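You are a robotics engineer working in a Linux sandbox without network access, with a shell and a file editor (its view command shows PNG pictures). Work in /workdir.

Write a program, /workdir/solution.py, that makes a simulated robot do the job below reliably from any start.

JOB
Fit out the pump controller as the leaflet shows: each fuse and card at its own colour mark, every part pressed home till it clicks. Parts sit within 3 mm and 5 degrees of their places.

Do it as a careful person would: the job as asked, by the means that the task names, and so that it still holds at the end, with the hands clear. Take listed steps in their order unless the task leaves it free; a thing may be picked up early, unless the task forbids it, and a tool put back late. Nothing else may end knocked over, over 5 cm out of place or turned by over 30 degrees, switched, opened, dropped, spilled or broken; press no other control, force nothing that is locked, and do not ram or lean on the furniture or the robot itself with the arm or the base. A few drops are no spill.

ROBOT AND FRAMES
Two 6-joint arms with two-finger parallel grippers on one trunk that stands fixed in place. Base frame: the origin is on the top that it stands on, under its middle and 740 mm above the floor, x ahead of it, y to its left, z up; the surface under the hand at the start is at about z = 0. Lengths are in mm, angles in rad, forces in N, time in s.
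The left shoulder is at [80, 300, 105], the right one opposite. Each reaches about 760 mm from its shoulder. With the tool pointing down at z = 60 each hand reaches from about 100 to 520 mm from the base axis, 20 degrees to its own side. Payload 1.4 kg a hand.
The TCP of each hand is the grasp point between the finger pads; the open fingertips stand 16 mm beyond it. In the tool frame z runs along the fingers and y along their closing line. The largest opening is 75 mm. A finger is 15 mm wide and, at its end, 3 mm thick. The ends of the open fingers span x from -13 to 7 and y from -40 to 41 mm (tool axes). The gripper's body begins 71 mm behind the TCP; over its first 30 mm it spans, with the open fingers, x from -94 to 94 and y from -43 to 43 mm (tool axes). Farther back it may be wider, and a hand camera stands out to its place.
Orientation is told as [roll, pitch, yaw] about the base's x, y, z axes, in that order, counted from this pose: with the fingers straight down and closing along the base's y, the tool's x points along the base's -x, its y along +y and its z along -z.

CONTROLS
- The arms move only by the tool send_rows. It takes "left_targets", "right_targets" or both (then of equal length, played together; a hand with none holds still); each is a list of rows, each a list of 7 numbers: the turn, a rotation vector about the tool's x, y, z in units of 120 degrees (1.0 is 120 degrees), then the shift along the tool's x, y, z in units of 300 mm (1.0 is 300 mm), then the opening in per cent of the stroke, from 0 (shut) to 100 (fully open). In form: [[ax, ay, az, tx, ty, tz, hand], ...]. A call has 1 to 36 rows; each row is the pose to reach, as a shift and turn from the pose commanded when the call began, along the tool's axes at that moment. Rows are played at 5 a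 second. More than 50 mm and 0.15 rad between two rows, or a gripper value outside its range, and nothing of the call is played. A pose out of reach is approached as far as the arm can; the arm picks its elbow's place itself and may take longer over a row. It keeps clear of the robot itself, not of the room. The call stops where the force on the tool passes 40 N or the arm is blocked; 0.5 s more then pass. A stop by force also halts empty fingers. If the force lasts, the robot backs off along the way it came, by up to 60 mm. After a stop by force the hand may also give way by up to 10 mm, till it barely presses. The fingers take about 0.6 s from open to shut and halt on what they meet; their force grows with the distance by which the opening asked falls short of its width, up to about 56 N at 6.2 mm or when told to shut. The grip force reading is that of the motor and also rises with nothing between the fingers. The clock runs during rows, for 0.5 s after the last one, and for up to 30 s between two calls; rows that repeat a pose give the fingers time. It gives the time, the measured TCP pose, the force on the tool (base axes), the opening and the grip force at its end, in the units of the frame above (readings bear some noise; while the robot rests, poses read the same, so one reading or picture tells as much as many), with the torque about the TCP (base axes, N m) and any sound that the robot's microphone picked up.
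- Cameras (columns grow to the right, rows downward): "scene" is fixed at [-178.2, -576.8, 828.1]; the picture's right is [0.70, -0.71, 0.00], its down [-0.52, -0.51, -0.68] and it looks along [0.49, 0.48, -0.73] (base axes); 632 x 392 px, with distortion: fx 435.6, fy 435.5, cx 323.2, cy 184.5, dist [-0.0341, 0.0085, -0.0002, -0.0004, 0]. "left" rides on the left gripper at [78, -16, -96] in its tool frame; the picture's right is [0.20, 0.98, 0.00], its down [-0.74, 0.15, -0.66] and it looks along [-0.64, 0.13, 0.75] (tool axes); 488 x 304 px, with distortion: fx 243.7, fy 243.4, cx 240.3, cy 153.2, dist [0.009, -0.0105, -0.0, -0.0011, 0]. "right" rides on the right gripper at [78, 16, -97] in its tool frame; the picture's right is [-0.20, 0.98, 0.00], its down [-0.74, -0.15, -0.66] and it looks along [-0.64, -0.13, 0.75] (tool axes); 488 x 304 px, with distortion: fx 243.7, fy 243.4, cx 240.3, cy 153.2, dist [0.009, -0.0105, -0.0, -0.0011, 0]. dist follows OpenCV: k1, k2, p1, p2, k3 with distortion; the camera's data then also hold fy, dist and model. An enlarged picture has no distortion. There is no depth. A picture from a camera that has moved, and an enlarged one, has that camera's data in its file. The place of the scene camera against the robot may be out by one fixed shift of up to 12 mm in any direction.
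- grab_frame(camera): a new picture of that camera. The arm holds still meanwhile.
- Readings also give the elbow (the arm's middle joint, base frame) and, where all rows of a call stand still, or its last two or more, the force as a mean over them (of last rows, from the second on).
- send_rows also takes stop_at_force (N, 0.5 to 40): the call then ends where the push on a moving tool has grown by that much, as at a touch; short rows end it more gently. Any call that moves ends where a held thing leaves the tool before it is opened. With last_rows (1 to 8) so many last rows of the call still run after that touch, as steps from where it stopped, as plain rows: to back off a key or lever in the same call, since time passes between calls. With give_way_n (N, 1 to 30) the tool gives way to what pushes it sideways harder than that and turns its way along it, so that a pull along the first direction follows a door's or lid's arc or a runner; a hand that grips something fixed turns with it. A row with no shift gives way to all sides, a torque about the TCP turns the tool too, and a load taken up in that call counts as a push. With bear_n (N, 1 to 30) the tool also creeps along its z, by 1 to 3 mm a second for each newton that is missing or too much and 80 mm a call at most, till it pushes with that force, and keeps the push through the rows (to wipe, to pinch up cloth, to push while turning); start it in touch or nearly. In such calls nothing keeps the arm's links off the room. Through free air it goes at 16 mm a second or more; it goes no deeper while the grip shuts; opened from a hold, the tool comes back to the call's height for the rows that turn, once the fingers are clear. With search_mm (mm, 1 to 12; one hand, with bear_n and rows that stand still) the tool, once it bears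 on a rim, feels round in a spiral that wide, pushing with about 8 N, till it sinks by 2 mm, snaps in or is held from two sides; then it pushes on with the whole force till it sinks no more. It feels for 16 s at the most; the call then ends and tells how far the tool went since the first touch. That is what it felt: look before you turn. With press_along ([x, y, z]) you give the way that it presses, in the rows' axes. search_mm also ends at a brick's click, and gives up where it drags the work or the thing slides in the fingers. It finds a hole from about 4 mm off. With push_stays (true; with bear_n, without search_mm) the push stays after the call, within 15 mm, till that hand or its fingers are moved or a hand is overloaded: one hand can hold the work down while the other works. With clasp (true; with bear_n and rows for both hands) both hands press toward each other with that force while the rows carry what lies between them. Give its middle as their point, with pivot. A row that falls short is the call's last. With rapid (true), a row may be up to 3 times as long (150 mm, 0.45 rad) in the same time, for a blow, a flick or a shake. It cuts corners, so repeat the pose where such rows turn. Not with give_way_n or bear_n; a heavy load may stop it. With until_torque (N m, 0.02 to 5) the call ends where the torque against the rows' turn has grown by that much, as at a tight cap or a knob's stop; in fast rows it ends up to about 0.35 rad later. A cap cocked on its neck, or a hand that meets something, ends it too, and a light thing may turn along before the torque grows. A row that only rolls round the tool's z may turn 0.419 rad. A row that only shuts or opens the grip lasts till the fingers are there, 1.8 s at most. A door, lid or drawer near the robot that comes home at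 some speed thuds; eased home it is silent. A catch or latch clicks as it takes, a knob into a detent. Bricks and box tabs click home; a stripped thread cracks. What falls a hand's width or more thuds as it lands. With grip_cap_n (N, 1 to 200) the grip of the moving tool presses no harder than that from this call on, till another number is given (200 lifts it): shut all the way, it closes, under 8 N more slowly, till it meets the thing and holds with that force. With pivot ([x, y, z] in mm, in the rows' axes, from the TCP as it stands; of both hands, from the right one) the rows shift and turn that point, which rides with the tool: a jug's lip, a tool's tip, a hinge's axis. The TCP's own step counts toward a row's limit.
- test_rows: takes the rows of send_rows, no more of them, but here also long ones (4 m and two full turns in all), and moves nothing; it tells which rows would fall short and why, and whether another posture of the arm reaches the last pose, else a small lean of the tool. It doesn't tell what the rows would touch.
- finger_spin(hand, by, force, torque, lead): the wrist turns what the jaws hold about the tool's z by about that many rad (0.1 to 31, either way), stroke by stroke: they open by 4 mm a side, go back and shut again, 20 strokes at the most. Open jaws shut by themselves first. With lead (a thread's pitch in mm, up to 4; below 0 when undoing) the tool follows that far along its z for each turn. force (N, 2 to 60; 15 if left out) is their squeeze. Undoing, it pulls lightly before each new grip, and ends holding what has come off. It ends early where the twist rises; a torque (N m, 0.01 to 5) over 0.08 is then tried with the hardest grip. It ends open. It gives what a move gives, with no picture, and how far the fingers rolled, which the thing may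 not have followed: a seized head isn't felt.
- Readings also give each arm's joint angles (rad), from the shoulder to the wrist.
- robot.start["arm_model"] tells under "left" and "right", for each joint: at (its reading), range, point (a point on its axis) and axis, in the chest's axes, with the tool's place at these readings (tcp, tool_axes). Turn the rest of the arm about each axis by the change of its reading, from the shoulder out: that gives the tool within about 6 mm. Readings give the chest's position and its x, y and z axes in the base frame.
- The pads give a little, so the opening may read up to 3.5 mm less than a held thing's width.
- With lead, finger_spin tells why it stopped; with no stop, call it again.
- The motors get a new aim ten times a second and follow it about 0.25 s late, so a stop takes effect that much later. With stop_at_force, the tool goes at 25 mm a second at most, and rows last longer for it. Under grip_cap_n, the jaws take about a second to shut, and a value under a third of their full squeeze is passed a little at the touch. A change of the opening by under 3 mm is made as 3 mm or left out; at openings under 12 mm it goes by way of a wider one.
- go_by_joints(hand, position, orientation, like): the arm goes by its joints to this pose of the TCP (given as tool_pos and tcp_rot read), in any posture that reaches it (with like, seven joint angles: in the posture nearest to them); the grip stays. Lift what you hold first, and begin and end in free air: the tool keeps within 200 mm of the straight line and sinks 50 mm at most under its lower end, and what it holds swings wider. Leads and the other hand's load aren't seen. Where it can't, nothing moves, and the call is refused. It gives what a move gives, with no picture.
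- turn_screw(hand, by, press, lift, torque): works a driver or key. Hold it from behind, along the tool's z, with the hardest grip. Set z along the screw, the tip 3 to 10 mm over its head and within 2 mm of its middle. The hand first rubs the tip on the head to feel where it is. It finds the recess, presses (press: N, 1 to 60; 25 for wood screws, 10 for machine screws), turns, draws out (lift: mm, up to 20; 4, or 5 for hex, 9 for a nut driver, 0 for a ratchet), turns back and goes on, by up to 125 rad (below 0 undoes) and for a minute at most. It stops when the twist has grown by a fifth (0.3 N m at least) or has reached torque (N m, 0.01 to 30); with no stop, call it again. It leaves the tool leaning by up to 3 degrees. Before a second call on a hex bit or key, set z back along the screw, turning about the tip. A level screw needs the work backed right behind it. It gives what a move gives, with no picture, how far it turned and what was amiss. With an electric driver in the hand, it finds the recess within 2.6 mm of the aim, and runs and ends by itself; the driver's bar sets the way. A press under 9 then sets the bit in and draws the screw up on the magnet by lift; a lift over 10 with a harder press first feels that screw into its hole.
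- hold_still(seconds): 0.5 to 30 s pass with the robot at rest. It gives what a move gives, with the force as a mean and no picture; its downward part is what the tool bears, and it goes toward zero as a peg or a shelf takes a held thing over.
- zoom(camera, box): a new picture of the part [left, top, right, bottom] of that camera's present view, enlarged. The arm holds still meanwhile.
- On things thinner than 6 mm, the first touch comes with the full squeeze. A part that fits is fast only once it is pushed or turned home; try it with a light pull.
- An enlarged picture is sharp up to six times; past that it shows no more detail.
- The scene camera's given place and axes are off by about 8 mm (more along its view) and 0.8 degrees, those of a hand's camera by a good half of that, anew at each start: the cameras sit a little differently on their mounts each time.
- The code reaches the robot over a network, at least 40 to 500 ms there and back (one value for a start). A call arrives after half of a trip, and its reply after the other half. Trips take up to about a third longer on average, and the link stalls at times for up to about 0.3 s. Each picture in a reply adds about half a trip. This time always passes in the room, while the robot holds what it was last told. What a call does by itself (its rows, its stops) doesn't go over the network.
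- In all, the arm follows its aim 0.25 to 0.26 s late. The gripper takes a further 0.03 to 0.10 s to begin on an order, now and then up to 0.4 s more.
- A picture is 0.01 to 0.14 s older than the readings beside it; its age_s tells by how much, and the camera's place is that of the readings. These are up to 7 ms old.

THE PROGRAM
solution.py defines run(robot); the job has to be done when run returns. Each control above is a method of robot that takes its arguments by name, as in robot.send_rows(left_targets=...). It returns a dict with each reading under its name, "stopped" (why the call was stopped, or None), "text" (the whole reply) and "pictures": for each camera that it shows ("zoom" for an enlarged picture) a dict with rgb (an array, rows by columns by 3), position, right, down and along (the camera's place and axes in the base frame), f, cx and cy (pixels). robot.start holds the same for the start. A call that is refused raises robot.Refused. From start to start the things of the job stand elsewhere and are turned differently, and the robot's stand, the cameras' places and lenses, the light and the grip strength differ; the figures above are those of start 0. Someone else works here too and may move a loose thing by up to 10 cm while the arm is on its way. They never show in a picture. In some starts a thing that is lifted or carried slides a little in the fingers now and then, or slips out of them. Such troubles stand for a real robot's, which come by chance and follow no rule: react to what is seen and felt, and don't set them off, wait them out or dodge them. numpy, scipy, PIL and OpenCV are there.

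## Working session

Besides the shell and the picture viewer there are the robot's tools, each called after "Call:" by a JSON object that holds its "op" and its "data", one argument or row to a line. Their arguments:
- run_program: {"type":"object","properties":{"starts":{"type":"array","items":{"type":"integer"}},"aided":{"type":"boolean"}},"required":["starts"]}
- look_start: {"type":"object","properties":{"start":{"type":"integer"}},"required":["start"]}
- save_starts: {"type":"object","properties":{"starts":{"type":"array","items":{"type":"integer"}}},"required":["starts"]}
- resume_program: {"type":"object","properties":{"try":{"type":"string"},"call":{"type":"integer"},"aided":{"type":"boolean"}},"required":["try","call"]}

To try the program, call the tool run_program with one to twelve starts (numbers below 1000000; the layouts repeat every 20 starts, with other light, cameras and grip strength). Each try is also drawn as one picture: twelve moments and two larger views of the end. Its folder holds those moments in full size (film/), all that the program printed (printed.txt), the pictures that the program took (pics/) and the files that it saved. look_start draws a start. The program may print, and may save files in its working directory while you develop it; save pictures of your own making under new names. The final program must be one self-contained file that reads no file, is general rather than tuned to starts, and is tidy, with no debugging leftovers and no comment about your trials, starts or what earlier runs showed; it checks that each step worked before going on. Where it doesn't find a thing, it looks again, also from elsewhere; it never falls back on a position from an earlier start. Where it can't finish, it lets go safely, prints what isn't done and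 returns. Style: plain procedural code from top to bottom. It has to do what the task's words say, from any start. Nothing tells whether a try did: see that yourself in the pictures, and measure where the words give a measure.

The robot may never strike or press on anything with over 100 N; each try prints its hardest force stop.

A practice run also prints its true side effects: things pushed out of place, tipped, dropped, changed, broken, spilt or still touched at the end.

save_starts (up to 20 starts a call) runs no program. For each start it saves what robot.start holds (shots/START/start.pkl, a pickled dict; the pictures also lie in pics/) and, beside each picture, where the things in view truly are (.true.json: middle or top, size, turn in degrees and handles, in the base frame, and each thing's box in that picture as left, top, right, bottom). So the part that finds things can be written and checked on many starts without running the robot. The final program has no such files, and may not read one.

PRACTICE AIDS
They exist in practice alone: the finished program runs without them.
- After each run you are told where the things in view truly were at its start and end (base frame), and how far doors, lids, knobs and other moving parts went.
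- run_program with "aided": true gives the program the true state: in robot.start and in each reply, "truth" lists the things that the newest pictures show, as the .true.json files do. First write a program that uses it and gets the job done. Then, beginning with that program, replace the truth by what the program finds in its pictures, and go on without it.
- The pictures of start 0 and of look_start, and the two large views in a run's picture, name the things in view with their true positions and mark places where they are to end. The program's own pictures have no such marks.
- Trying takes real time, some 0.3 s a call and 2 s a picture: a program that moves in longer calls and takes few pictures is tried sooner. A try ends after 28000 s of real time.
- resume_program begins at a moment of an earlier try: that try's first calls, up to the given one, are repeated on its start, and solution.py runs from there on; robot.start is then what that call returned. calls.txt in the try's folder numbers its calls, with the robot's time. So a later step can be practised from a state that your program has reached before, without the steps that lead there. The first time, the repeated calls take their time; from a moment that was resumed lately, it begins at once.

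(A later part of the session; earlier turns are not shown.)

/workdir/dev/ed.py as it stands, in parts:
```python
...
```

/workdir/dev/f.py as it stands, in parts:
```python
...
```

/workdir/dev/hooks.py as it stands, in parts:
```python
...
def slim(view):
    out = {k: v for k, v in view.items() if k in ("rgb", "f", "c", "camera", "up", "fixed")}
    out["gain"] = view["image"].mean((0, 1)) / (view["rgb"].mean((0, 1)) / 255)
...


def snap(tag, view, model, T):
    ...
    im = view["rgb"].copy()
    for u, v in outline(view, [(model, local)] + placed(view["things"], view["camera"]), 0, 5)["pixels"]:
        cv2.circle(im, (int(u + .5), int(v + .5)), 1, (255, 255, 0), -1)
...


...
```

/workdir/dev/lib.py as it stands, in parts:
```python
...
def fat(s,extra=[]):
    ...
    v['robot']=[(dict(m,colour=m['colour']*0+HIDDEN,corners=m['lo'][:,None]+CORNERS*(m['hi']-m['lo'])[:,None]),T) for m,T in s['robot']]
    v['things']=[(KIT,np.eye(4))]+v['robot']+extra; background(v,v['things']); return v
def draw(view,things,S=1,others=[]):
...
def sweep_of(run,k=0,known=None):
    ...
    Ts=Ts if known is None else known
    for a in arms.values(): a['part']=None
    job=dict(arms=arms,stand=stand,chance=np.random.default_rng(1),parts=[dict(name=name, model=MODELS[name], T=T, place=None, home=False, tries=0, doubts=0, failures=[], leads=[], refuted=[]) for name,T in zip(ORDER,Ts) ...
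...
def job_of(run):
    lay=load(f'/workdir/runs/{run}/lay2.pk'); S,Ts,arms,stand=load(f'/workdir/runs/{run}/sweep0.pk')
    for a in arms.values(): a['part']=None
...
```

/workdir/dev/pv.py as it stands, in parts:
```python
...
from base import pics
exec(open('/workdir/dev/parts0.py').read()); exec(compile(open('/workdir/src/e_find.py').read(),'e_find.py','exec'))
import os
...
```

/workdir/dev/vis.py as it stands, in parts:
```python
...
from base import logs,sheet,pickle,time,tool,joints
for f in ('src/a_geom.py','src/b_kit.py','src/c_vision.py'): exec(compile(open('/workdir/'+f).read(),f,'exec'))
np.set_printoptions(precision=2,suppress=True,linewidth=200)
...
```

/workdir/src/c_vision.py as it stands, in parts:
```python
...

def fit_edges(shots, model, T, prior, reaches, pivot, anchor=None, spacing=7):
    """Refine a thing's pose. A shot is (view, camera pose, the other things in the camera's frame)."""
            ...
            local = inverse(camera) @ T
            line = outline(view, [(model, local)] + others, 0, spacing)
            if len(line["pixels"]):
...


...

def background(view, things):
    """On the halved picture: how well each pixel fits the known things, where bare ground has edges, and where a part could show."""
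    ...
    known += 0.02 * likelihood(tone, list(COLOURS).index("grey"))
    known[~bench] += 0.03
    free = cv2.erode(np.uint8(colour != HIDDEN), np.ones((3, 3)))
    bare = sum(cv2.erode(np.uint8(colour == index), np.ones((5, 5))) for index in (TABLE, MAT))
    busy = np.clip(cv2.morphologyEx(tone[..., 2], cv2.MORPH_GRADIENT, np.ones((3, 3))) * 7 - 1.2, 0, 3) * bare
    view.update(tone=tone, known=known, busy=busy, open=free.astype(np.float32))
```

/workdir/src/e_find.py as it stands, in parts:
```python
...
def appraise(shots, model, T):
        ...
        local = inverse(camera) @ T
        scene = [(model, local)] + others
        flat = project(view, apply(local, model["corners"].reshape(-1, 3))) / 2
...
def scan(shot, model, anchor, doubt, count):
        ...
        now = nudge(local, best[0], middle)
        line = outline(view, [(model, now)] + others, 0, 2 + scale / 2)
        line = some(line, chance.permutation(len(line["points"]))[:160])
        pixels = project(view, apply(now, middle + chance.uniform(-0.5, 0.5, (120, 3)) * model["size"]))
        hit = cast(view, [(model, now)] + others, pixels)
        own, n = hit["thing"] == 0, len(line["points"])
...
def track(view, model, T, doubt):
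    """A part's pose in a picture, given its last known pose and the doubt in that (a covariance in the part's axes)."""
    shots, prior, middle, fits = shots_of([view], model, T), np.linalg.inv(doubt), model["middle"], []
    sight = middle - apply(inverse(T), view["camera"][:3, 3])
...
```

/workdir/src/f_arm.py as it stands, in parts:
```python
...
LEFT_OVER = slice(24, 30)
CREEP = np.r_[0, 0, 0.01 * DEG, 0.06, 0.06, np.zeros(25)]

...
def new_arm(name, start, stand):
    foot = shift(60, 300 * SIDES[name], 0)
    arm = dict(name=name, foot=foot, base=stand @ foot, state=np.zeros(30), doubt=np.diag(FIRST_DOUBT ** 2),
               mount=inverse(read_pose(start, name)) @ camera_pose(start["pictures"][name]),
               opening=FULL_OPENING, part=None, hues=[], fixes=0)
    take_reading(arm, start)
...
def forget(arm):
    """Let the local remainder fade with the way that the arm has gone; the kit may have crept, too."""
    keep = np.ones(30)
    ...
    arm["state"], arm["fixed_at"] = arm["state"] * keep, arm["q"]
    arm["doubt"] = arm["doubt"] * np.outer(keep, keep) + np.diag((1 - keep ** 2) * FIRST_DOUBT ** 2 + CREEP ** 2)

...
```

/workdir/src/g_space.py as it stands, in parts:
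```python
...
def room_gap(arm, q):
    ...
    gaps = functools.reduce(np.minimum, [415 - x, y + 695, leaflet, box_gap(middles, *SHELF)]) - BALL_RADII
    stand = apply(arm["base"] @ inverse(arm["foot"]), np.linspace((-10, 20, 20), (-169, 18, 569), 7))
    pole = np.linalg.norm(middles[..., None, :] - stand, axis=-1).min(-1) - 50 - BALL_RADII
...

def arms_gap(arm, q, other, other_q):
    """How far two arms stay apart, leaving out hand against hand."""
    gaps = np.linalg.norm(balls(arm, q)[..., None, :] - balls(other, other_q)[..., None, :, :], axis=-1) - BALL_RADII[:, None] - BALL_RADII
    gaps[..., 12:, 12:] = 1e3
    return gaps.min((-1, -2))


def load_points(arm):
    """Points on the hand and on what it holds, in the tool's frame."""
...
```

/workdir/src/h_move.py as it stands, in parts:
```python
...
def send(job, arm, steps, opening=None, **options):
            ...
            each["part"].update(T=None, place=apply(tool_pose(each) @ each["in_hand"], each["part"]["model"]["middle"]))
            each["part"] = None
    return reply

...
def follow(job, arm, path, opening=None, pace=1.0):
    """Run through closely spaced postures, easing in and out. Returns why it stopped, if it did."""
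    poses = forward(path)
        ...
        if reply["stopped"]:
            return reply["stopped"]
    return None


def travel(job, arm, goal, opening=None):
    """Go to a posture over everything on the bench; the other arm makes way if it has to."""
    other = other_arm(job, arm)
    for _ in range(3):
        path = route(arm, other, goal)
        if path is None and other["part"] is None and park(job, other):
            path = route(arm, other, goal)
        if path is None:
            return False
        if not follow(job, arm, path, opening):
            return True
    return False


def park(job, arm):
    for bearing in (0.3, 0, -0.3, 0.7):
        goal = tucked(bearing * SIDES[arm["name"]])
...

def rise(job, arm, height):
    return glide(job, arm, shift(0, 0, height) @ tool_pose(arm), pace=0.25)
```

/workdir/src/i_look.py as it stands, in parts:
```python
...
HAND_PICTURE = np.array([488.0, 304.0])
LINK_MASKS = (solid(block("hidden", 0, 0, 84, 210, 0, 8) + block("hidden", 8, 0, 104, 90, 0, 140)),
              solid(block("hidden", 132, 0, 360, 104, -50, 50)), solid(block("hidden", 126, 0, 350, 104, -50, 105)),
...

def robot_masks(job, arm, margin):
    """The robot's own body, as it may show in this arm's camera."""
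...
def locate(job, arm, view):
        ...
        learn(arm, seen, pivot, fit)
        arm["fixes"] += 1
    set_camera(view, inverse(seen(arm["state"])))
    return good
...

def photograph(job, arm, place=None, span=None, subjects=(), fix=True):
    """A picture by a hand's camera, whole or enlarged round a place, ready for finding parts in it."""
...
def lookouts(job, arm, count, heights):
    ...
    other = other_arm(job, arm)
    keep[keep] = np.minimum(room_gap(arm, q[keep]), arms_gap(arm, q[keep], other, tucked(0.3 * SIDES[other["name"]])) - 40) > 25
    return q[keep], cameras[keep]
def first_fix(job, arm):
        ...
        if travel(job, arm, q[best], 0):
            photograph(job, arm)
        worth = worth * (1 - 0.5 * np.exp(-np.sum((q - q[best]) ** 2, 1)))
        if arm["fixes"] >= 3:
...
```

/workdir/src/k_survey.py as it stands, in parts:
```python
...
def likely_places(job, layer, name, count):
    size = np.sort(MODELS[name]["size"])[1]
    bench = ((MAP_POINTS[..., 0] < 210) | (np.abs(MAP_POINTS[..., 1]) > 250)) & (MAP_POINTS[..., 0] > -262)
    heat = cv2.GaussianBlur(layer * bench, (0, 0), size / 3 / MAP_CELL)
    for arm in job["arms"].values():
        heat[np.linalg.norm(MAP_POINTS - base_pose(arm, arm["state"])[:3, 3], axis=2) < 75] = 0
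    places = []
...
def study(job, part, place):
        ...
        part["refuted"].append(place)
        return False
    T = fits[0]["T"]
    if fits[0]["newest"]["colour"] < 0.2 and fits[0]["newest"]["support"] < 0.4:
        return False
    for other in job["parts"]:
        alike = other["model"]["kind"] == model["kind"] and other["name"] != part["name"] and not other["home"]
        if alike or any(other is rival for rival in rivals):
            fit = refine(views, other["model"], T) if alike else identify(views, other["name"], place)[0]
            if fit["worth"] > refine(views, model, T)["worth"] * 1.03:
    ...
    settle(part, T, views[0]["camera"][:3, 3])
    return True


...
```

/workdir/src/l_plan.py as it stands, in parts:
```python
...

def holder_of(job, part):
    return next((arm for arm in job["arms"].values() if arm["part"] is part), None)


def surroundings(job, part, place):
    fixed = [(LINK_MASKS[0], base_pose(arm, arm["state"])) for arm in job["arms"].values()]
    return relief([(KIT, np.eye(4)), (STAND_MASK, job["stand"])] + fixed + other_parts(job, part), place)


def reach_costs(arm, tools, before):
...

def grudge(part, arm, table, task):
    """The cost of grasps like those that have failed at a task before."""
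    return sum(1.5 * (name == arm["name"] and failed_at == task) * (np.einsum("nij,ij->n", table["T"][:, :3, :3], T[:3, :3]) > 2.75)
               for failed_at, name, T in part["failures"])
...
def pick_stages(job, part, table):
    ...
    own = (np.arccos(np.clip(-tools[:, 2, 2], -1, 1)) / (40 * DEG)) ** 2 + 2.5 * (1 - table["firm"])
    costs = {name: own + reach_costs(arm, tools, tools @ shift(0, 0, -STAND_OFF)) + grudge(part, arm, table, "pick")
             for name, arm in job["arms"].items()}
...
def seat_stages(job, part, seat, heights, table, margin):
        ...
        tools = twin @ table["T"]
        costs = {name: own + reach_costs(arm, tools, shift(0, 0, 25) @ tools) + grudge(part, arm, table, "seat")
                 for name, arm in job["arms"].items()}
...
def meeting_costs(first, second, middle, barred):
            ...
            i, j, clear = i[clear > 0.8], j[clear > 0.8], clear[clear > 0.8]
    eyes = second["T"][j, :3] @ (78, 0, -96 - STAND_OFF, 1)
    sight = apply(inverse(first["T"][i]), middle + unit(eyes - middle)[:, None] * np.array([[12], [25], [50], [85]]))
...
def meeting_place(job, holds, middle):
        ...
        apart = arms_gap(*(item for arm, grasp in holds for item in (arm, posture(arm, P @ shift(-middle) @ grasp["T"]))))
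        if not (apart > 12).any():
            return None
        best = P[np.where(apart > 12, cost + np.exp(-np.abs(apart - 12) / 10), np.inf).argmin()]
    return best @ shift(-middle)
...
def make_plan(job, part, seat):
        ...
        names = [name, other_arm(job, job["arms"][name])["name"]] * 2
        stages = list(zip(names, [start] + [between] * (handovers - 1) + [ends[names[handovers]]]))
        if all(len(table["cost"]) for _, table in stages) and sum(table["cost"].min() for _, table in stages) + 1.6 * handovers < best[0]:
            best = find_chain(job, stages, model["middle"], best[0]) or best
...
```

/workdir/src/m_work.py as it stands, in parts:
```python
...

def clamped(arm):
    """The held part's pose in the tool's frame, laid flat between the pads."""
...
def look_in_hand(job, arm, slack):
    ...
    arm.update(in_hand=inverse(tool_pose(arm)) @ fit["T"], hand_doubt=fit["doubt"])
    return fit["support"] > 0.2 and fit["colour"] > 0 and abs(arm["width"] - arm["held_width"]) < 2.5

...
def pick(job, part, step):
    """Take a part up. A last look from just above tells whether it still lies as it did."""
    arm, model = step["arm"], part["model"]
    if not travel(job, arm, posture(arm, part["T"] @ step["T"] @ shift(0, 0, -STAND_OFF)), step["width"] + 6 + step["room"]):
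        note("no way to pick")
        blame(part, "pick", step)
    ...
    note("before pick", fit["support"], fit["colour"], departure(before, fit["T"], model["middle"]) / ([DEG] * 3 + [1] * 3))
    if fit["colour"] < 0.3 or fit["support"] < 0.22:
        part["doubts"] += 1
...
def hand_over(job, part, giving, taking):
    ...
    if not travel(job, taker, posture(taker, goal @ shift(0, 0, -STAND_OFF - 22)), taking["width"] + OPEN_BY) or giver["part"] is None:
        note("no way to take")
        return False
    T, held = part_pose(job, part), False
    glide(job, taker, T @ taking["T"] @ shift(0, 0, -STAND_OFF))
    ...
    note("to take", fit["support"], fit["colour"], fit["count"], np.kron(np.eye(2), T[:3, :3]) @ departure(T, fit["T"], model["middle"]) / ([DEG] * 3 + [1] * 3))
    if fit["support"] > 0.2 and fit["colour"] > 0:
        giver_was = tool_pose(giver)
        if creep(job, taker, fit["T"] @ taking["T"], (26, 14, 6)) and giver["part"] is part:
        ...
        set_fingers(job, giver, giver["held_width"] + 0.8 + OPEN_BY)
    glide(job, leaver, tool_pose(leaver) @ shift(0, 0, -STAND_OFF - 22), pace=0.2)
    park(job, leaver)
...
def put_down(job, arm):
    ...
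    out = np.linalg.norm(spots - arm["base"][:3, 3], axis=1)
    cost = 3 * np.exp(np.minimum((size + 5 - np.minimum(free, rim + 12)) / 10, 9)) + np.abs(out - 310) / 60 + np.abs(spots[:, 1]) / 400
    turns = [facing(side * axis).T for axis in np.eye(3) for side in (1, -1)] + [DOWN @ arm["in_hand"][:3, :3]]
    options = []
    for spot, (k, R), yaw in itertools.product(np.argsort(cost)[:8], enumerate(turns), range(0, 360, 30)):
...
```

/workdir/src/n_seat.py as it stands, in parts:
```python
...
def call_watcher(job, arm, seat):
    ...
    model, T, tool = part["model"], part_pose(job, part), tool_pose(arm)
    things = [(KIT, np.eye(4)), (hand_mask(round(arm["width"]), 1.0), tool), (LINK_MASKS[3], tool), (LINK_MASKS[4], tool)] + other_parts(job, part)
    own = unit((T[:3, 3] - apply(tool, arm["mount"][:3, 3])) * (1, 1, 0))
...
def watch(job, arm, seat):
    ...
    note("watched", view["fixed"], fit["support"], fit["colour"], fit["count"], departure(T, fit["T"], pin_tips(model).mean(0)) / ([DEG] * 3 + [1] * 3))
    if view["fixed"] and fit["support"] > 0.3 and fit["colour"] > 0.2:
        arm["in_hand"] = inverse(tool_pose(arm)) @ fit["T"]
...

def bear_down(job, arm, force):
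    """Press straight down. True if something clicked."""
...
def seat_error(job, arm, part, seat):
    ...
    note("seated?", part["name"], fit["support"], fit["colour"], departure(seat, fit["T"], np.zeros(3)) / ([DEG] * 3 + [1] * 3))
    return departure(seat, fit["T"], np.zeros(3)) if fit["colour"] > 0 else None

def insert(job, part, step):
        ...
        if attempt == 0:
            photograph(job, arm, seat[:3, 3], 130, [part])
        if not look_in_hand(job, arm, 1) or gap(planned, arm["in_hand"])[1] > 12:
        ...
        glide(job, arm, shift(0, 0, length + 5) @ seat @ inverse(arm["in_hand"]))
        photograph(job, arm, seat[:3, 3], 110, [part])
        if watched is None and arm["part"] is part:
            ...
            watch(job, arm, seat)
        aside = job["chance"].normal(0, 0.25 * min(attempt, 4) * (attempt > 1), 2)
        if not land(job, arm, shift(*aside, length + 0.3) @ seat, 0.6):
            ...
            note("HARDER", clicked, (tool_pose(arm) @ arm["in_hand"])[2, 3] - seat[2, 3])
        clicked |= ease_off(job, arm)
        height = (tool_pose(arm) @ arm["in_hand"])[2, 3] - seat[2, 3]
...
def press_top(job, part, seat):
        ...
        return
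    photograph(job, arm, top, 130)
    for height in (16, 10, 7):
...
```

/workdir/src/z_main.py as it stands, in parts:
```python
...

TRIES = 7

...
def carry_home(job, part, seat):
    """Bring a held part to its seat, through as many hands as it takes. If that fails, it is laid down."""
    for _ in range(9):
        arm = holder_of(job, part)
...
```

View /workdir/v/s.png

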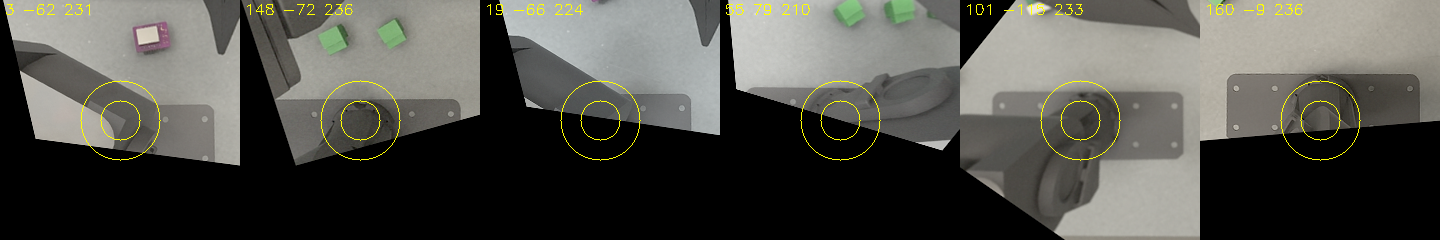

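```bash
cd /workdir/dev; cat > e1.py <<'E'
from ed import *
# riders
sub('c_vision.py','def fit_edges(','''def staged(model, T, others):
    """A scene with one thing first, then the fingers that ride with it, then the rest."""
    return [(model, T)] + [(rider, T @ place) for rider, place in model.get("riders", [])] + others


def fit_edges(''')
sub('c_vision.py','outline(view, [(model, local)] + others, 0, spacing)','outline(view, staged(model, local, others), 0, spacing)')
sub('c_vision.py','def background(view, things):','def background(view, things, fingers=()):')
sub('c_vision.py','''    known[~bench] += 0.03
''','''    known[~bench] += 0.03
    near = cast(view, placed(fingers, camera), pixels)["thing"].reshape(height, width) >= 0
    known[near] += sum(likelihood(tone[near], list(COLOURS).index(name)) for name in ("black", "print")) / 2
''')
sub('e_find.py','scene = [(model, local)] + others','scene = staged(model, local, others)')
sub('e_find.py','outline(view, [(model, now)] + others, 0','outline(view, staged(model, now, others), 0')
sub('e_find.py','cast(view, [(model, now)] + others, pixels)','cast(view, staged(model, now, others), pixels)')
sub('e_find.py','''    shots, prior, middle, fits = shots_of([view]''','''    model = dict(model, riders=view["riders"])
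    shots, prior, middle, fits = shots_of([view]''')
swap('i_look.py','robot_masks','''
def robot_masks(job, arm, margin, bare=None):
    """The robot's own body, as it may show in this arm's camera; one arm's hand may be left bare."""
    things = [(STAND_MASK, arm["stand"])]
    for each in job["arms"].values():
        base, T = base_pose(each, each["state"]), tool_pose(each)
        q = each["q"] + each["state"][6:12]
        points = linkage(q)[0]
        things += [(LINK_MASKS[0], each["stand"] @ each["foot"])]
        things += [(hand_mask(round(each["width"] * 2) / 2, margin if each is arm else 4), T)] * (each is not bare)
        things += [(LINK_MASKS[i], base @ pose(spun(2, q[0]) @ spun(1, q[1:i + 1].sum()), points[i])) for i in (1, 2)[:2 - (each is arm)]]
        things += [(mask, T) for mask in LINK_MASKS[3:] if each is not arm]
    return things
''')
swap('i_look.py','photograph','''
def glance(job, arm, place=None, span=None, fix=True):
    """A picture by a hand's camera, whole or enlarged round a place; the kit in it tells the arm where it is."""
    size, middle = HAND_PICTURE, HAND_PICTURE / 2
    if place is not None:
        lens, spot = job["lenses"][arm["name"]], apply(inverse(tool_pose(arm) @ mount_pose(arm)), place)
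        size = HAND_PICTURE * np.clip(span * lens["f"] / max(spot[2], 30) / HAND_PICTURE[1], 1 / 6, 1)
        middle = np.clip(project(lens, spot), size / 2, HAND_PICTURE - size / 2)
    view = picture_of(job, arm, middle, size)
    view["fixed"] = fix and (locate(job, arm, view) or place is not None and locate(job, arm, picture_of(job, arm)))
    set_camera(view, tool_pose(arm) @ mount_pose(arm))
    return view


def photograph(job, arm, place=None, span=None, subjects=(), fix=True):
    """A picture that is ready for finding parts in it. If the other hand holds the subject, its fingers ride with that."""
    view, other = glance(job, arm, place, span, fix), other_arm(job, arm)
    holder = other if any(other["part"] is part for part in subjects) else None
    view["robot"] = robot_masks(job, arm, 1.5 if place is None else 0.6, holder)
    view["things"] = [(KIT, np.eye(4))] + view["robot"] + other_parts(job, *subjects)
    view["riders"] = [(hand_mask(round(holder["width"] * 2) / 2, 0.6), inverse(holder["in_hand"]))] if holder else []
    balance(arm, view, view["things"])
    background(view, view["things"], [(hand_mask(round(holder["width"]), 5), tool_pose(holder))] if holder else [])
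    return view
''')
sub('i_look.py','''        arm["fixes"] += 1
''','''        arm.update(fixes=arm["fixes"] + 1, misses=0)
    elif fit["count"] > 200:
        arm["misses"] += 1
        arm["doubt"] = arm["doubt"] + np.diag(KIT_SLIP ** 2) * (4 ** min(arm["misses"] - 1, 3) - 1)
''')
sub('i_look.py','''            photograph(job, arm)
        worth''','''            glance(job, arm)
        worth''')
sub('i_look.py','''            return False
        park(job, arm)
    return True''','''            return False
        R = base_pose(arm, arm["state"])[:3, :3]
        arm["stand"] = pose(R, (tool_pose(arm)[:3, 3] - R @ (arm["foot"] @ forward(arm["q"]))[:3, 3]) * (1, 1, 0))
        park(job, arm)
    job["stand"] = shift(np.mean([arm["stand"][:3, 3] for arm in job["arms"].values()], 0))
    for arm in job["arms"].values():
        arm["stand"] = job["stand"]
    return True''')
sub('i_look.py','''        R = base_pose(arm, arm["state"])[:3, :3]
        arm["stand"] = pose(R, (tool_pose(arm)[:3, 3] - R @ (arm["foot"] @ forward(arm["q"]))[:3, 3]) * (1, 1, 0))
''','''        arm["stand"] = shift((tool_pose(arm) - arm["foot"] @ forward(arm["q"]))[:3, 3] * (1, 1, 0))
''')
sub('i_look.py','block("hidden", 0, 0, 84, 210, 0, 8) + block("hidden", 8, 0, 104, 90, 0, 140)','block("hidden", 0, 0, 88, 214, 0, 8) + block("hidden", 4, 0, 100, 90, 0, 140)')
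sub('f_arm.py','base=stand @ foot,','stand=stand, base=stand @ foot,')
sub('f_arm.py','hues=[], fixes=0)','hues=[], fixes=0, misses=0)')
sub('f_arm.py','''CREEP = np.r_[0, 0, 0.01 * DEG, 0.06, 0.06, np.zeros(25)]''','''PLAY = np.r_[0, 0, 0.01 * DEG, 0.06, 0.06, 0, np.array([0.08, 0, 0, 0, 0.04, 0.04]) * DEG, np.zeros(18)]
KIT_SLIP = np.r_[0, 0, 0.2 * DEG, 1.5, 1.5, np.zeros(25)]''')
sub('f_arm.py','CREEP ** 2','PLAY ** 2')
sub('f_arm.py','the kit may have crept, too.','the kit may have crept and the joints have play.')
# margins
sub('g_space.py','''apply(arm["base"] @ inverse(arm["foot"]), np.linspace''','''apply(arm["stand"], np.linspace''')
swap('g_space.py','arms_gap','''
def arms_gap(arm, q, other, other_q):
    """How far two arms stay apart beyond what the robot insists on; their fingers may meet."""
    gaps = np.linalg.norm(balls(arm, q)[..., None, :] - balls(other, other_q)[..., None, :, :], axis=-1) - BALL_RADII[:, None] - BALL_RADII
    gaps[..., 12:, 12:] += 12
    gaps[..., 19:, 12:] = gaps[..., 12:, 19:] = 1e3
    return gaps.min((-1, -2)) - 22
''')
sub('l_plan.py','''    eyes = second''','''    bodies = np.linalg.norm(apply(relative[i, j], HAND_BALLS[1:8])[:, :, None] - HAND_BALLS[1:8], axis=-1) - BALL_RADII[12:19, None] - BALL_RADII[12:19]
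    clear = np.minimum(clear, (bodies.min((1, 2)) - 18) / 2)
    i, j, clear = i[clear > 0.8], j[clear > 0.8], clear[clear > 0.8]
    eyes = second''')
sub('l_plan.py','''        if not (apart > 12).any():
            return None
        best = P[np.where(apart > 12, cost + np.exp(-np.abs(apart - 12) / 10), np.inf).argmin()]''','''        if not (apart > 8).any():
            return None
        best = P[np.where(apart > 8, cost + np.exp(-np.abs(apart - 8) / 8), np.inf).argmin()]''')
swap('l_plan.py','surroundings','''
def surroundings(job, part, place):
    feet = [(FOOT, job["stand"] @ arm["foot"]) for arm in job["arms"].values()]
    return relief([(KIT, np.eye(4)), (STAND_MASK, job["stand"])] + feet + other_parts(job, part), place)
''')
sub('l_plan.py','''

def holder_of''','''FOOT = solid(block("hidden", 0, 0, 80, 204, 0, 10) + block("hidden", 0, 0, 70, 70, 0, 50))


def holder_of''')
sub('l_plan.py','''        stages = list(zip(names, [start] + [between] * (handovers - 1) + [ends[names[handovers]]]))
''','''        takers = zip(names[1:], [between] * (handovers - 1) + [ends[names[handovers]]])
        stages = [(name, start)] + [(taker, dict(each, cost=each["cost"] + grudge(part, taker, each, "take"))) for taker, each in takers]
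''')
sub('l_plan.py','def grudge(part, arm, table, task):','def grudge(part, hand, table, task):')
sub('l_plan.py','(name == arm["name"] and failed_at','(name == hand and failed_at')
sub('l_plan.py','grudge(part, arm, table, "pick")','grudge(part, name, table, "pick")')
sub('l_plan.py','grudge(part, arm, table, "seat")','grudge(part, name, table, "seat")')
sub('k_survey.py',''' & (MAP_POINTS[..., 0] > -262)''',''' & (MAP_POINTS[..., 0] > -295)''')
sub('k_survey.py','''        heat[np.linalg.norm(MAP_POINTS - base_pose(arm, arm["state"])[:3, 3], axis=2) < 75] = 0''','''        heat[(np.abs(MAP_POINTS - apply(job["stand"], arm["foot"][:3, 3])) < (52, 112, 99)).all(2)] = 0''')
# moving
sub('h_move.py','''            each["part"] = None
    return reply''','''            each["part"] = None
    return dict(reply, stopped=reply["stopped"] or "would meet" in reply["text"])''')
sub('h_move.py','Returns why it stopped, if it did.','True if it was stopped.')
sub('h_move.py','''            return reply["stopped"]
    return None''','''            return True
    return False''')
swap('h_move.py','travel','''
def travel(job, arm, goal, opening=None):
    """Go to a posture over everything on the bench; the other arm makes way if it has to."""
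    other = other_arm(job, arm)
    for attempt in range(3):
        path = None if attempt and other["part"] is None else route(arm, other, goal)
        if path is None:
            if other["part"] is None:
                park(job, other)
            path = route(arm, other, goal)
        if path is None:
            return False
        if not follow(job, arm, path, opening) and np.abs(arm["q"] - goal).max() < 0.1:
            return True
    return False
''')
swap('h_move.py','rise','''
def rise(job, arm, height):
    """Go straight up. False if something holds the hand back."""
    goal = shift(0, 0, height) @ tool_pose(arm)
    for _ in range(2):
        if not glide(job, arm, goal, pace=0.25):
            break
    return goal[2, 3] - tool_pose(arm)[2, 3] < 5 + height / 4
''')
# work
sub('m_work.py','def clamped(','''def made_out(fit):
    return fit["count"] > 10 and (fit["support"] > 0.42 and fit["colour"] > -1.2 or fit["support"] > 0.22 and fit["colour"] > 0.2)


def clamped(''')
sub('m_work.py','''return fit["support"] > 0.2 and fit["colour"] > 0 and abs(''','''return made_out(fit) and abs(''')
sub('m_work.py','''    arm, model = step["arm"], part["model"]
    if not travel''','''    arm, model = step["arm"], part["model"]
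    park(job, other_arm(job, arm))
    if not travel''')
sub('m_work.py','''    if fit["colour"] < 0.3 or fit["support"] < 0.22:''','''    if not made_out(fit) or fit["colour"] < -0.35:''')
sub('m_work.py','''    if fit["support"] > 0.2 and fit["colour"] > 0:
        giver_was''','''    if made_out(fit):
        giver_was''')
sub('m_work.py','''        note("no way to take")
''','''        note("no way to take")
        blame(part, "take", taking)
''')
sub('m_work.py','''    glide(job, leaver''','''    else:
        blame(part, "take", taking)
    glide(job, leaver''')
sub('m_work.py','''+ np.abs(spots[:, 1]) / 400
''','''+ np.abs(spots[:, 1]) / 400
    cost += 1.5 * (ground(spots) < 1) + 3 * np.exp((-225 - spots[:, 0]) / 30)
''')
sub('m_work.py','''            photograph(job, arm)
''','''            glance(job, arm)
''')
s=open('/workdir/src/m_work.py').read()
s+='''

def shove(job, part):
    """Push a lying part away from whatever leaves no room for the fingers. False if there is no way to."""
    middle, points = part["place"], apply(part["T"], part["model"]["skin"])
    heights = surroundings(job, part, middle)

    def crowding(move, radii):
        i, j = np.clip(points[:, :2] + move[:2] - heights["corner"] + 0.5, 0, 2 * RELIEF_SPAN).astype(int).T
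        return np.mean([heights["layers"][radius, i, j] > points[:, 2] + 1 for radius in radii])

    tools, moves, costs = [], [], []
    for angle, lean, side in itertools.product(range(0, 360, 15), (0, 20, -20), (0, 180)):
        way = turn(angle * DEG * EZ) @ EX
        faced = points[np.abs((points - middle) @ np.cross(EZ, way)) < 7] - middle
        tip = (middle + way * ((faced @ way).min() - 6)) * (1, 1, 0)
        tip[2] = max(ground(tip + way * np.arange(0, 12.0, 2)[:, None]).max() + 1.2, points[:, 2].min() + 1) + 0.1 * abs(lean)
        axes = turn(lean * DEG * way) @ turn((angle + 90 + side) * DEG * EZ) @ DOWN
        askew = 1 - np.abs(way @ part["T"][:3, :3]).max()
        for length in (8, 14, 21, 30):
            if crowding(way * length, [0]) > crowding(0 * way, [0]) + 0.01 or crowding(way * length / 2, [0]) > crowding(0 * way, [0]) + 0.01:
                break
            tools.append(pose(axes, tip) @ shift(-1.5, 0, -16))
            moves.append(way * (length + 4))
            costs.append(20 * crowding(way * length, range(2, 15, 3)) + length / 40 + abs(lean) / 40 + 2 * askew)
    if not tools:
        return False
    tools, moves, shut = np.array(tools), np.array(moves), np.zeros(len(tools))
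    ends = [np.array([shift(move * share) @ tool for move, tool in zip(moves, tools)]) for share in (0, 0.35, 0.7, 1)]
    costs = np.array(costs) + ROOM_COST[np.min([elbow_room(heights, end, shut, shut) for end in ends], 0)] + job["chance"].uniform(0, 0.4, len(tools))
    costs = {name: costs + reach_costs(arm, tools, shift(0, 0, STAND_OFF) @ tools) + reach_costs(arm, ends[-1], tools) for name, arm in job["arms"].items()}
    arm = job["arms"][min(costs, key=lambda name: costs[name].min())]
    best = costs[arm["name"]].argmin()
    note("shove", part["name"], arm["name"], costs[arm["name"]][best], moves[best], tools[best][:3, 2])
    if not np.isfinite(costs[arm["name"]][best]):
        return False
    park(job, other_arm(job, arm))
    if not travel(job, arm, posture(arm, tools[best] @ shift(0, 0, -STAND_OFF)), 0):
        return False
    glance(job, arm, middle, 110)
    if creep(job, arm, tools[best], (26, 14, 6)):
        start = tool_pose(arm)
        path = np.array([posture(arm, shift(moves[best] * share) @ start) for share in np.linspace(0, 1, 9)[1:]])
        send(job, arm, inverse(forward(arm["q"])) @ forward(path), stop_at_force=8)
        gone = (tool_pose(arm) - start)[:3, 3] @ unit(moves[best])
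        part["T"] = shift(unit(moves[best]) * max(gone - 3, 0)) @ part["T"]
        note("shoved", gone)
    rise(job, arm, 40)
    return True
'''
open('/workdir/src/m_work.py','w').write(s)
# seat
sub('n_seat.py','''if view["fixed"] and fit["support"] > 0.3 and fit["colour"] > 0.2:''','''if view["fixed"] and made_out(fit):''')
sub('n_seat.py','''(hand_mask(round(arm["width"]), 1.0), tool)''','''(hand_mask(round(arm["width"]), 1.0), tool)''')
swap('n_seat.py','land','''
def land(job, arm, target):
    """Bring the held part down to a pose from just above, again and again till a picture shows its pins closely enough there."""
    tips = pin_tips(arm["part"]["model"])
    for count in range(10):
        now = tool_pose(arm) @ arm["in_hand"]
        step = departure(now, target, tips.mean(0))
        aim = nudge(now, step * (1 if count == 0 or np.linalg.norm(step[3:]) > 2 else 0.65), tips.mean(0)) @ inverse(arm["in_hand"])
        path = [tool_pose(arm) @ pose(place=tool_pose(arm)[2, :3] * max(0, 5 + step[5]))] + [shift(0, 0, height) @ aim for height in (6, 5, 3, 1.3, 0)]
        if send(job, arm, inverse(forward(arm["q"])) @ forward(np.array([posture(arm, T) for T in path])))["stopped"] or arm["part"] is None:
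            return False
        for slack in (0.7, 0):
            if not slack:
                glance(job, arm, target[:3, 3], 110)
            miss = apply(tool_pose(arm) @ arm["in_hand"], tips) - apply(target, tips)
            note("land", slack, miss.mean(0), np.linalg.norm(miss[:, :2], axis=1).max())
            if np.linalg.norm(miss[:, :2], axis=1).max() > 0.55 + 0.06 * count + slack or miss[:, 2].mean() > 1.8 + slack:
                break
        else:
            break
    return True
''')
swap('n_seat.py','bear_down','''
def bear_down(job, arm, force, rows=10, **options):
    """Press straight down. True if something clicked."""
    down = -tool_pose(arm)[2, :3]
    return "snap" in send(job, arm, [np.eye(4)] * rows, bear_n=force, press_along=down.tolist(), **options).get("heard", "")
''')
sub('n_seat.py','''if fit["colour"] > 0 else None''','''if made_out(fit) else None''')
sub('n_seat.py','''            photograph(job, arm, seat[:3, 3], 130, [part])''','''            glance(job, arm, seat[:3, 3], 130)''')
sub('n_seat.py','''        photograph(job, arm, seat[:3, 3], 110, [part])''','''        glance(job, arm, seat[:3, 3], 110)''')
sub('n_seat.py','''    photograph(job, arm, top, 130)''','''    glance(job, arm, top, 130)''')
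s=open('/workdir/src/n_seat.py').read()
a=s.index('        aside = job["chance"]'); b=s.index('        clicked |= ease_off')
s=s[:a]+'''        aside = job["chance"].uniform(-0.7, 0.7, 2) * (attempt > 2)
        if not land(job, arm, shift(*aside, length - 0.3) @ seat):
            return False
        clicked = bear_down(job, arm, 24, **({"search_mm": 3} if attempt in (2, 4, 6) else {}))
        note("PUSH", part["name"], attempt, clicked, departure(seat, tool_pose(arm) @ arm["in_hand"], np.zeros(3)) / ([DEG] * 3 + [1] * 3), aside)
        for _ in range(2):
            if not clicked and (tool_pose(arm) @ arm["in_hand"])[2, 3] - seat[2, 3] < length - 4.7:
                clicked = bear_down(job, arm, 30, 14)
                note("HARDER", clicked, (tool_pose(arm) @ arm["in_hand"])[2, 3] - seat[2, 3])
'''+s[b:]
open('/workdir/src/n_seat.py','w').write(s)
sub('z_main.py','TRIES = 7','TRIES = 10')
sub('z_main.py','for _ in range(9):','for _ in range(12):')
sub('z_main.py','''        if not (step and pick(job, part, step)):
''','''        stuck = step is None or step["room"] < 1 and part["tries"] % 2 or part["tries"] % 5 == 0
        if stuck and shove(job, part) or not (step and pick(job, part, step)):
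''')
E
python e1.py; sed -i "s/for a in arms.values(): a\['part'\]=None/for a in arms.values(): a['part']=None; a.setdefault('misses',0); a.setdefault('stand',stand)/" lib.py tp.py; sed -i "s/v\['things'\]=\[(KIT/v['riders']=s.get('riders',[]); v['things']=[(KIT/" lib.py; sed -i 's/if k in ("rgb", "f", "c", "camera", "up", "fixed")/if k in ("rgb", "f", "c", "camera", "up", "fixed", "riders")/; s/outline(view, \[(model, local)\] + placed(view\["things"\], view\["camera"\]), 0, 5)/outline(view, staged(dict(model, riders=view["riders"]), local, placed(view["things"], view["camera"])), 0, 5)/' hooks.py
sed -i "s/; S,Ts,arms,stand=load(f'\/workdir\/runs\/{run}\/sweep0.pk')/; S,Ts,arms,stand=load(f'\/workdir\/runs\/{run}\/sweep0.pk'); stand=shift(-330,-{0:-50,2:150,4:-250,6:50,8:-50,11:-100,12:-50,17:-50}[int(run[-2:])%20],0)/" tp.py
python tp.py 015_start{37,20,22,24} > a.txt & python tp.py 015_start{26,31,28,32} > b.txt; wait; cat a.txt b.txt; cd ..; dev/n.sh 015_start22 284 300 200; cd dev; python f.py 015_start22 288 300; grep -n "29[01]\.[0-9]" ../runs/015_start22/calls.txt | cut -c1-100
```

```text
37 wire:r3/0.3/r5 conv:l2/1.0/r5 proc:l1/0.6/r5 cool:l1/1.0/r5 red :r2/0.4/r5 yell:r1/0.9/r5 blue:r2/0.3/r5 gree:r1/0.9/r5 plug:NONE(-166,-281) plug:r2/0.4/r3 plug:l2/0.6/r5 plug:l2/1.0/r5 rela:r2/0.9/r5 rela:r2/1.0/r5 rela:r1/0.9/r5 rela:r3/0.9/r5 red :r2/0.8/r2 whit:r2/0.3/r5 yell:l2/0.9/r5 12s
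20 wire:l1/0.7/r5 conv:l1/0.9/r5 proc:l3/0.7/r5 cool:l1/1.0/r5 red :r2/0.3/r2 yell:r2/0.3/r0 blue:r3/0.4/r5 gree:r2/0.3/r2 plug:r2/1.0/r2 plug:r2/0.9/r4 plug:r2/0.9/r5 plug:r3/0.9/r5 rela:r2/1.0/r5 rela:r3/0.9/r5 rela:r1/1.0/r5 rela:r3/0.9/r5 red :l2/0.8/r5 whit:l2/0.9/r5 yell:l1/1.0/r5 9s
22 wire:l1/0.7/r5 conv:l1/1.0/r5 proc:l1/0.7/r5 cool:l1/1.0/r5 red :r2/0.3/r0 yell:r2/0.3/r4 blue:NONE(13,-349) gree:r2/0.5/r4 plug:r2/0.6/r5 plug:r2/1.0/r5 plug:r2/0.5/r4 plug:r2/0.6/r5 rela:r2/1.0/r5 rela:l2/1.0/r5 rela:r2/1.0/r5 rela:r2/0.9/r5 red :l1/1.0/r5 whit:l3/0.3/r5 yell:l1/0.9/r5 9s
24 wire:r1/0.7/r5 conv:r1/0.9/r5 proc:r1/0.7/r5 cool:r1/1.0/r5 red :r3/0.3/r5 yell:l2/0.3/r0 blue:r3/0.6/r1 gree:NONE(-46,-252) plug:r3/0.8/r3 plug:r3/0.9/r3 plug:r3/0.9/r5 plug:r3/0.9/r5 rela:r3/0.9/r5 rela:r3/0.9/r5 rela:r3/0.9/r5 rela:r1/1.0/r5 red :r1/1.0/r5 whit:l2/0.4/r5 yell:l2/0.7/r5 9s
26 wire:l1/0.7/r5 conv:l2/1.0/r5 proc:l1/0.7/r5 cool:l2/0.6/r5 red :r2/0.3/r5 yell:r2/0.5/r1 blue:r2/0.3/r5 gree:NONE(-17,-225) plug:r2/1.0/r5 plug:l2/1.0/r5 plug:r2/1.0/r5 plug:r2/0.9/r5 rela:r2/1.0/r5 rela:l2/0.9/r5 rela:r2/1.0/r4 rela:r2/1.0/r5 red :l1/1.0/r5 whit:l3/0.5/r5 yell:l1/0.9/r5 11s
31 wire:l1/0.4/r5 conv:l1/0.9/r5 proc:l3/0.9/r5 cool:l1/1.0/r5 red :r2/0.3/r4 yell:NONE(7,-219)+ blue:r2/0.5/r5 gree:NONE(-81,-272)+ plug:r2/1.0/r5 plug:r3/0.7/r5 plug:r2/0.9/r5 plug:r2/1.0/r5 rela:r2/1.0/r5 rela:r3/0.9/r5 rela:r1/1.0/r5 rela:r3/0.9/r5 red :l2/0.9/r3 whit:l2/0.9/r5 yell:l2/0.5/r5 11s
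28 wire:r3/0.3/r5 conv:l1/0.9/r5 proc:l1/0.6/r5 cool:l1/1.0/r5 red :r2/0.3/r5 yell:r2/0.3/r0 blue:r3/0.5/r5 gree:r2/0.3/r5 plug:r2/0.5/r5 plug:r3/0.9/r5 plug:r2/0.6/r5 plug:r2/0.5/r5 rela:r2/0.9/r5 rela:r2/1.0/r5 rela:l2/0.9/r5 rela:r1/1.0/r5 red :l2/0.9/r3 whit:l2/0.9/r5 yell:l1/0.9/r5 8s
32 wire:l1/0.4/r5 conv:l1/1.0/r5 proc:l1/0.6/r5 cool:l2/1.0/r5 red :r2/0.5/r5 yell:r1/0.9/r5 blue:r3/0.4/r5 gree:r2/0.5/r5 plug:r2/1.0/r5 plug:r2/0.4/r5 plug:r3/0.9/r5 plug:r2/0.6/r5 rela:r2/1.0/r5 rela:r2/1.0/r5 rela:r2/0.9/r5 rela:r1/1.0/r5 red :l2/0.9/r5 whit:l2/0.9/r5 yell:l2/0.9/r5 8s
 289.6 p58 crept [1. -0.49 1.11]
 290.9 p58 shut 20.80 22.00
 292.8 p59 in hand 0.50 2.44 475 [-0.02 -1.43 -0.04 -0.09 0.13 0.62] 0.00
 292.8 p59 plan processor 0.36 ('left', 'x', 0.93, 0.4)
 297.1 p59 STOPPED stopped in row 12 (left hand): the held thing left the tool; the commanded pose is now the measured one
 297.1 p59 WARN the left upper arm leant on something, up to 7 N
 297.1 p59 LOST processor [-19.46 123.18 149.33]
 298.8 p60 fix left False 0.06 778 4.29 [-0.02 0.01 0.01] [0.11 -0.17 0.1]
 298.8 p61 fix left False 0.07 584 2.79 [-0.01 0.01 0.02] [-0.14 -0.02 -0.02]
288.3 left 3 [442.0, 448.8, 41.0] [0.3, 1.0, 0.5] [0.05, 0.02, 0.0] 33.0 
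289.6 left 3 [440.2, 449.2, 38.0] [0.6, -0.6, -0.1] [0.0, 0.0, 0.03] 33.0 
290.9 left 2 [440.1, 450.7, 38.0] [2.6, 0.9, 2.6] [-0.02, 0.04, -0.02] 20.8 
292.8 left 6 [440.0, 449.7, 41.4] [-5.7, -1.4, -14.1] [0.03, 0.02, 0.0] 20.8 
297.1 left 16 [311.4, 274.4, 148.8] [1.0, 0.0, 2.1] [0.05, -0.04, -0.03] 0.0 
298.8 left 5 [281.5, 249.4, 77.4] [0.8, 0.6, 1.5] [-0.01, 0.01, 0.01] 0.0 
147:147 290.9 s send_rows
```

```bash
cd /workdir; ls; wc -l src/*; ls runs | tail -20; ls dev
```

```text
build.py
dev
pics
runs
shots
solution.py
src
start0
v
    62 src/a_geom.py
    87 src/b_kit.py
   274 src/c_vision.py
    73 src/d_parts.py
   277 src/e_find.py
   148 src/f_arm.py
   180 src/g_space.py
   106 src/h_move.py
   322 src/i_look.py
    95 src/j_grasp.py
   185 src/k_survey.py
   195 src/l_plan.py
   223 src/m_work.py
   158 src/n_seat.py
    77 src/z_main.py
  2462 total
012_start7
012_start8
013_start17
013_start18
013_start27
013_start38
013_start4
013_start5
013_start7
013_start8
014_start0
014_start1
015_start20
015_start22
015_start24
015_start26
015_start28
015_start31
015_start32
015_start37
PP2.pkl
__pycache__
a.txt
arms.pkl
b.txt
base.py
bl.py
bl2.py
board.pkl
bundle.py
bundle2.py
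cv1.py
e1.py
ed.py
f.py
fake.py
fingfit.py
fitparts.py
found.pkl
groups.pkl
hooks.py
kin1.py
kit4.pkl
kitfit.pkl
kitfit.py
kitfit2.pkl
kitfit2.py
kitfit3.pkl
kitfit3.py
kitfit4.py
lay12.pk
lay2.pk
lay4.pk
lay8.pk
lib.py
loc0.pkl
loc0.py
loc1.pkl
loc1.py
mat.pkl
model0.py
mounts.pkl
n.sh
o.png
o12.png
o2.png
o4.png
o8.png
oor.py
ortho.py
part.py
parts0.py
pu.py
pv.py
q1.py
replay.py
rp
run4.sh
s12.txt
s2.txt
sag.py
scams.pkl
sh.py
sim.py
sim12
sim2
sol015.py
src_bak1
src_bak2
stations.pkl
sub.py
t.py
t1.py
t2.py
t3.py
t4.py
th.py
tone0.py
tp.py
truth4.pk
truths.py
ts.py
tw.py
vis.py
where.py
wig.py
x1.py
x2.py
x3.py
x4.py
x5.py
```

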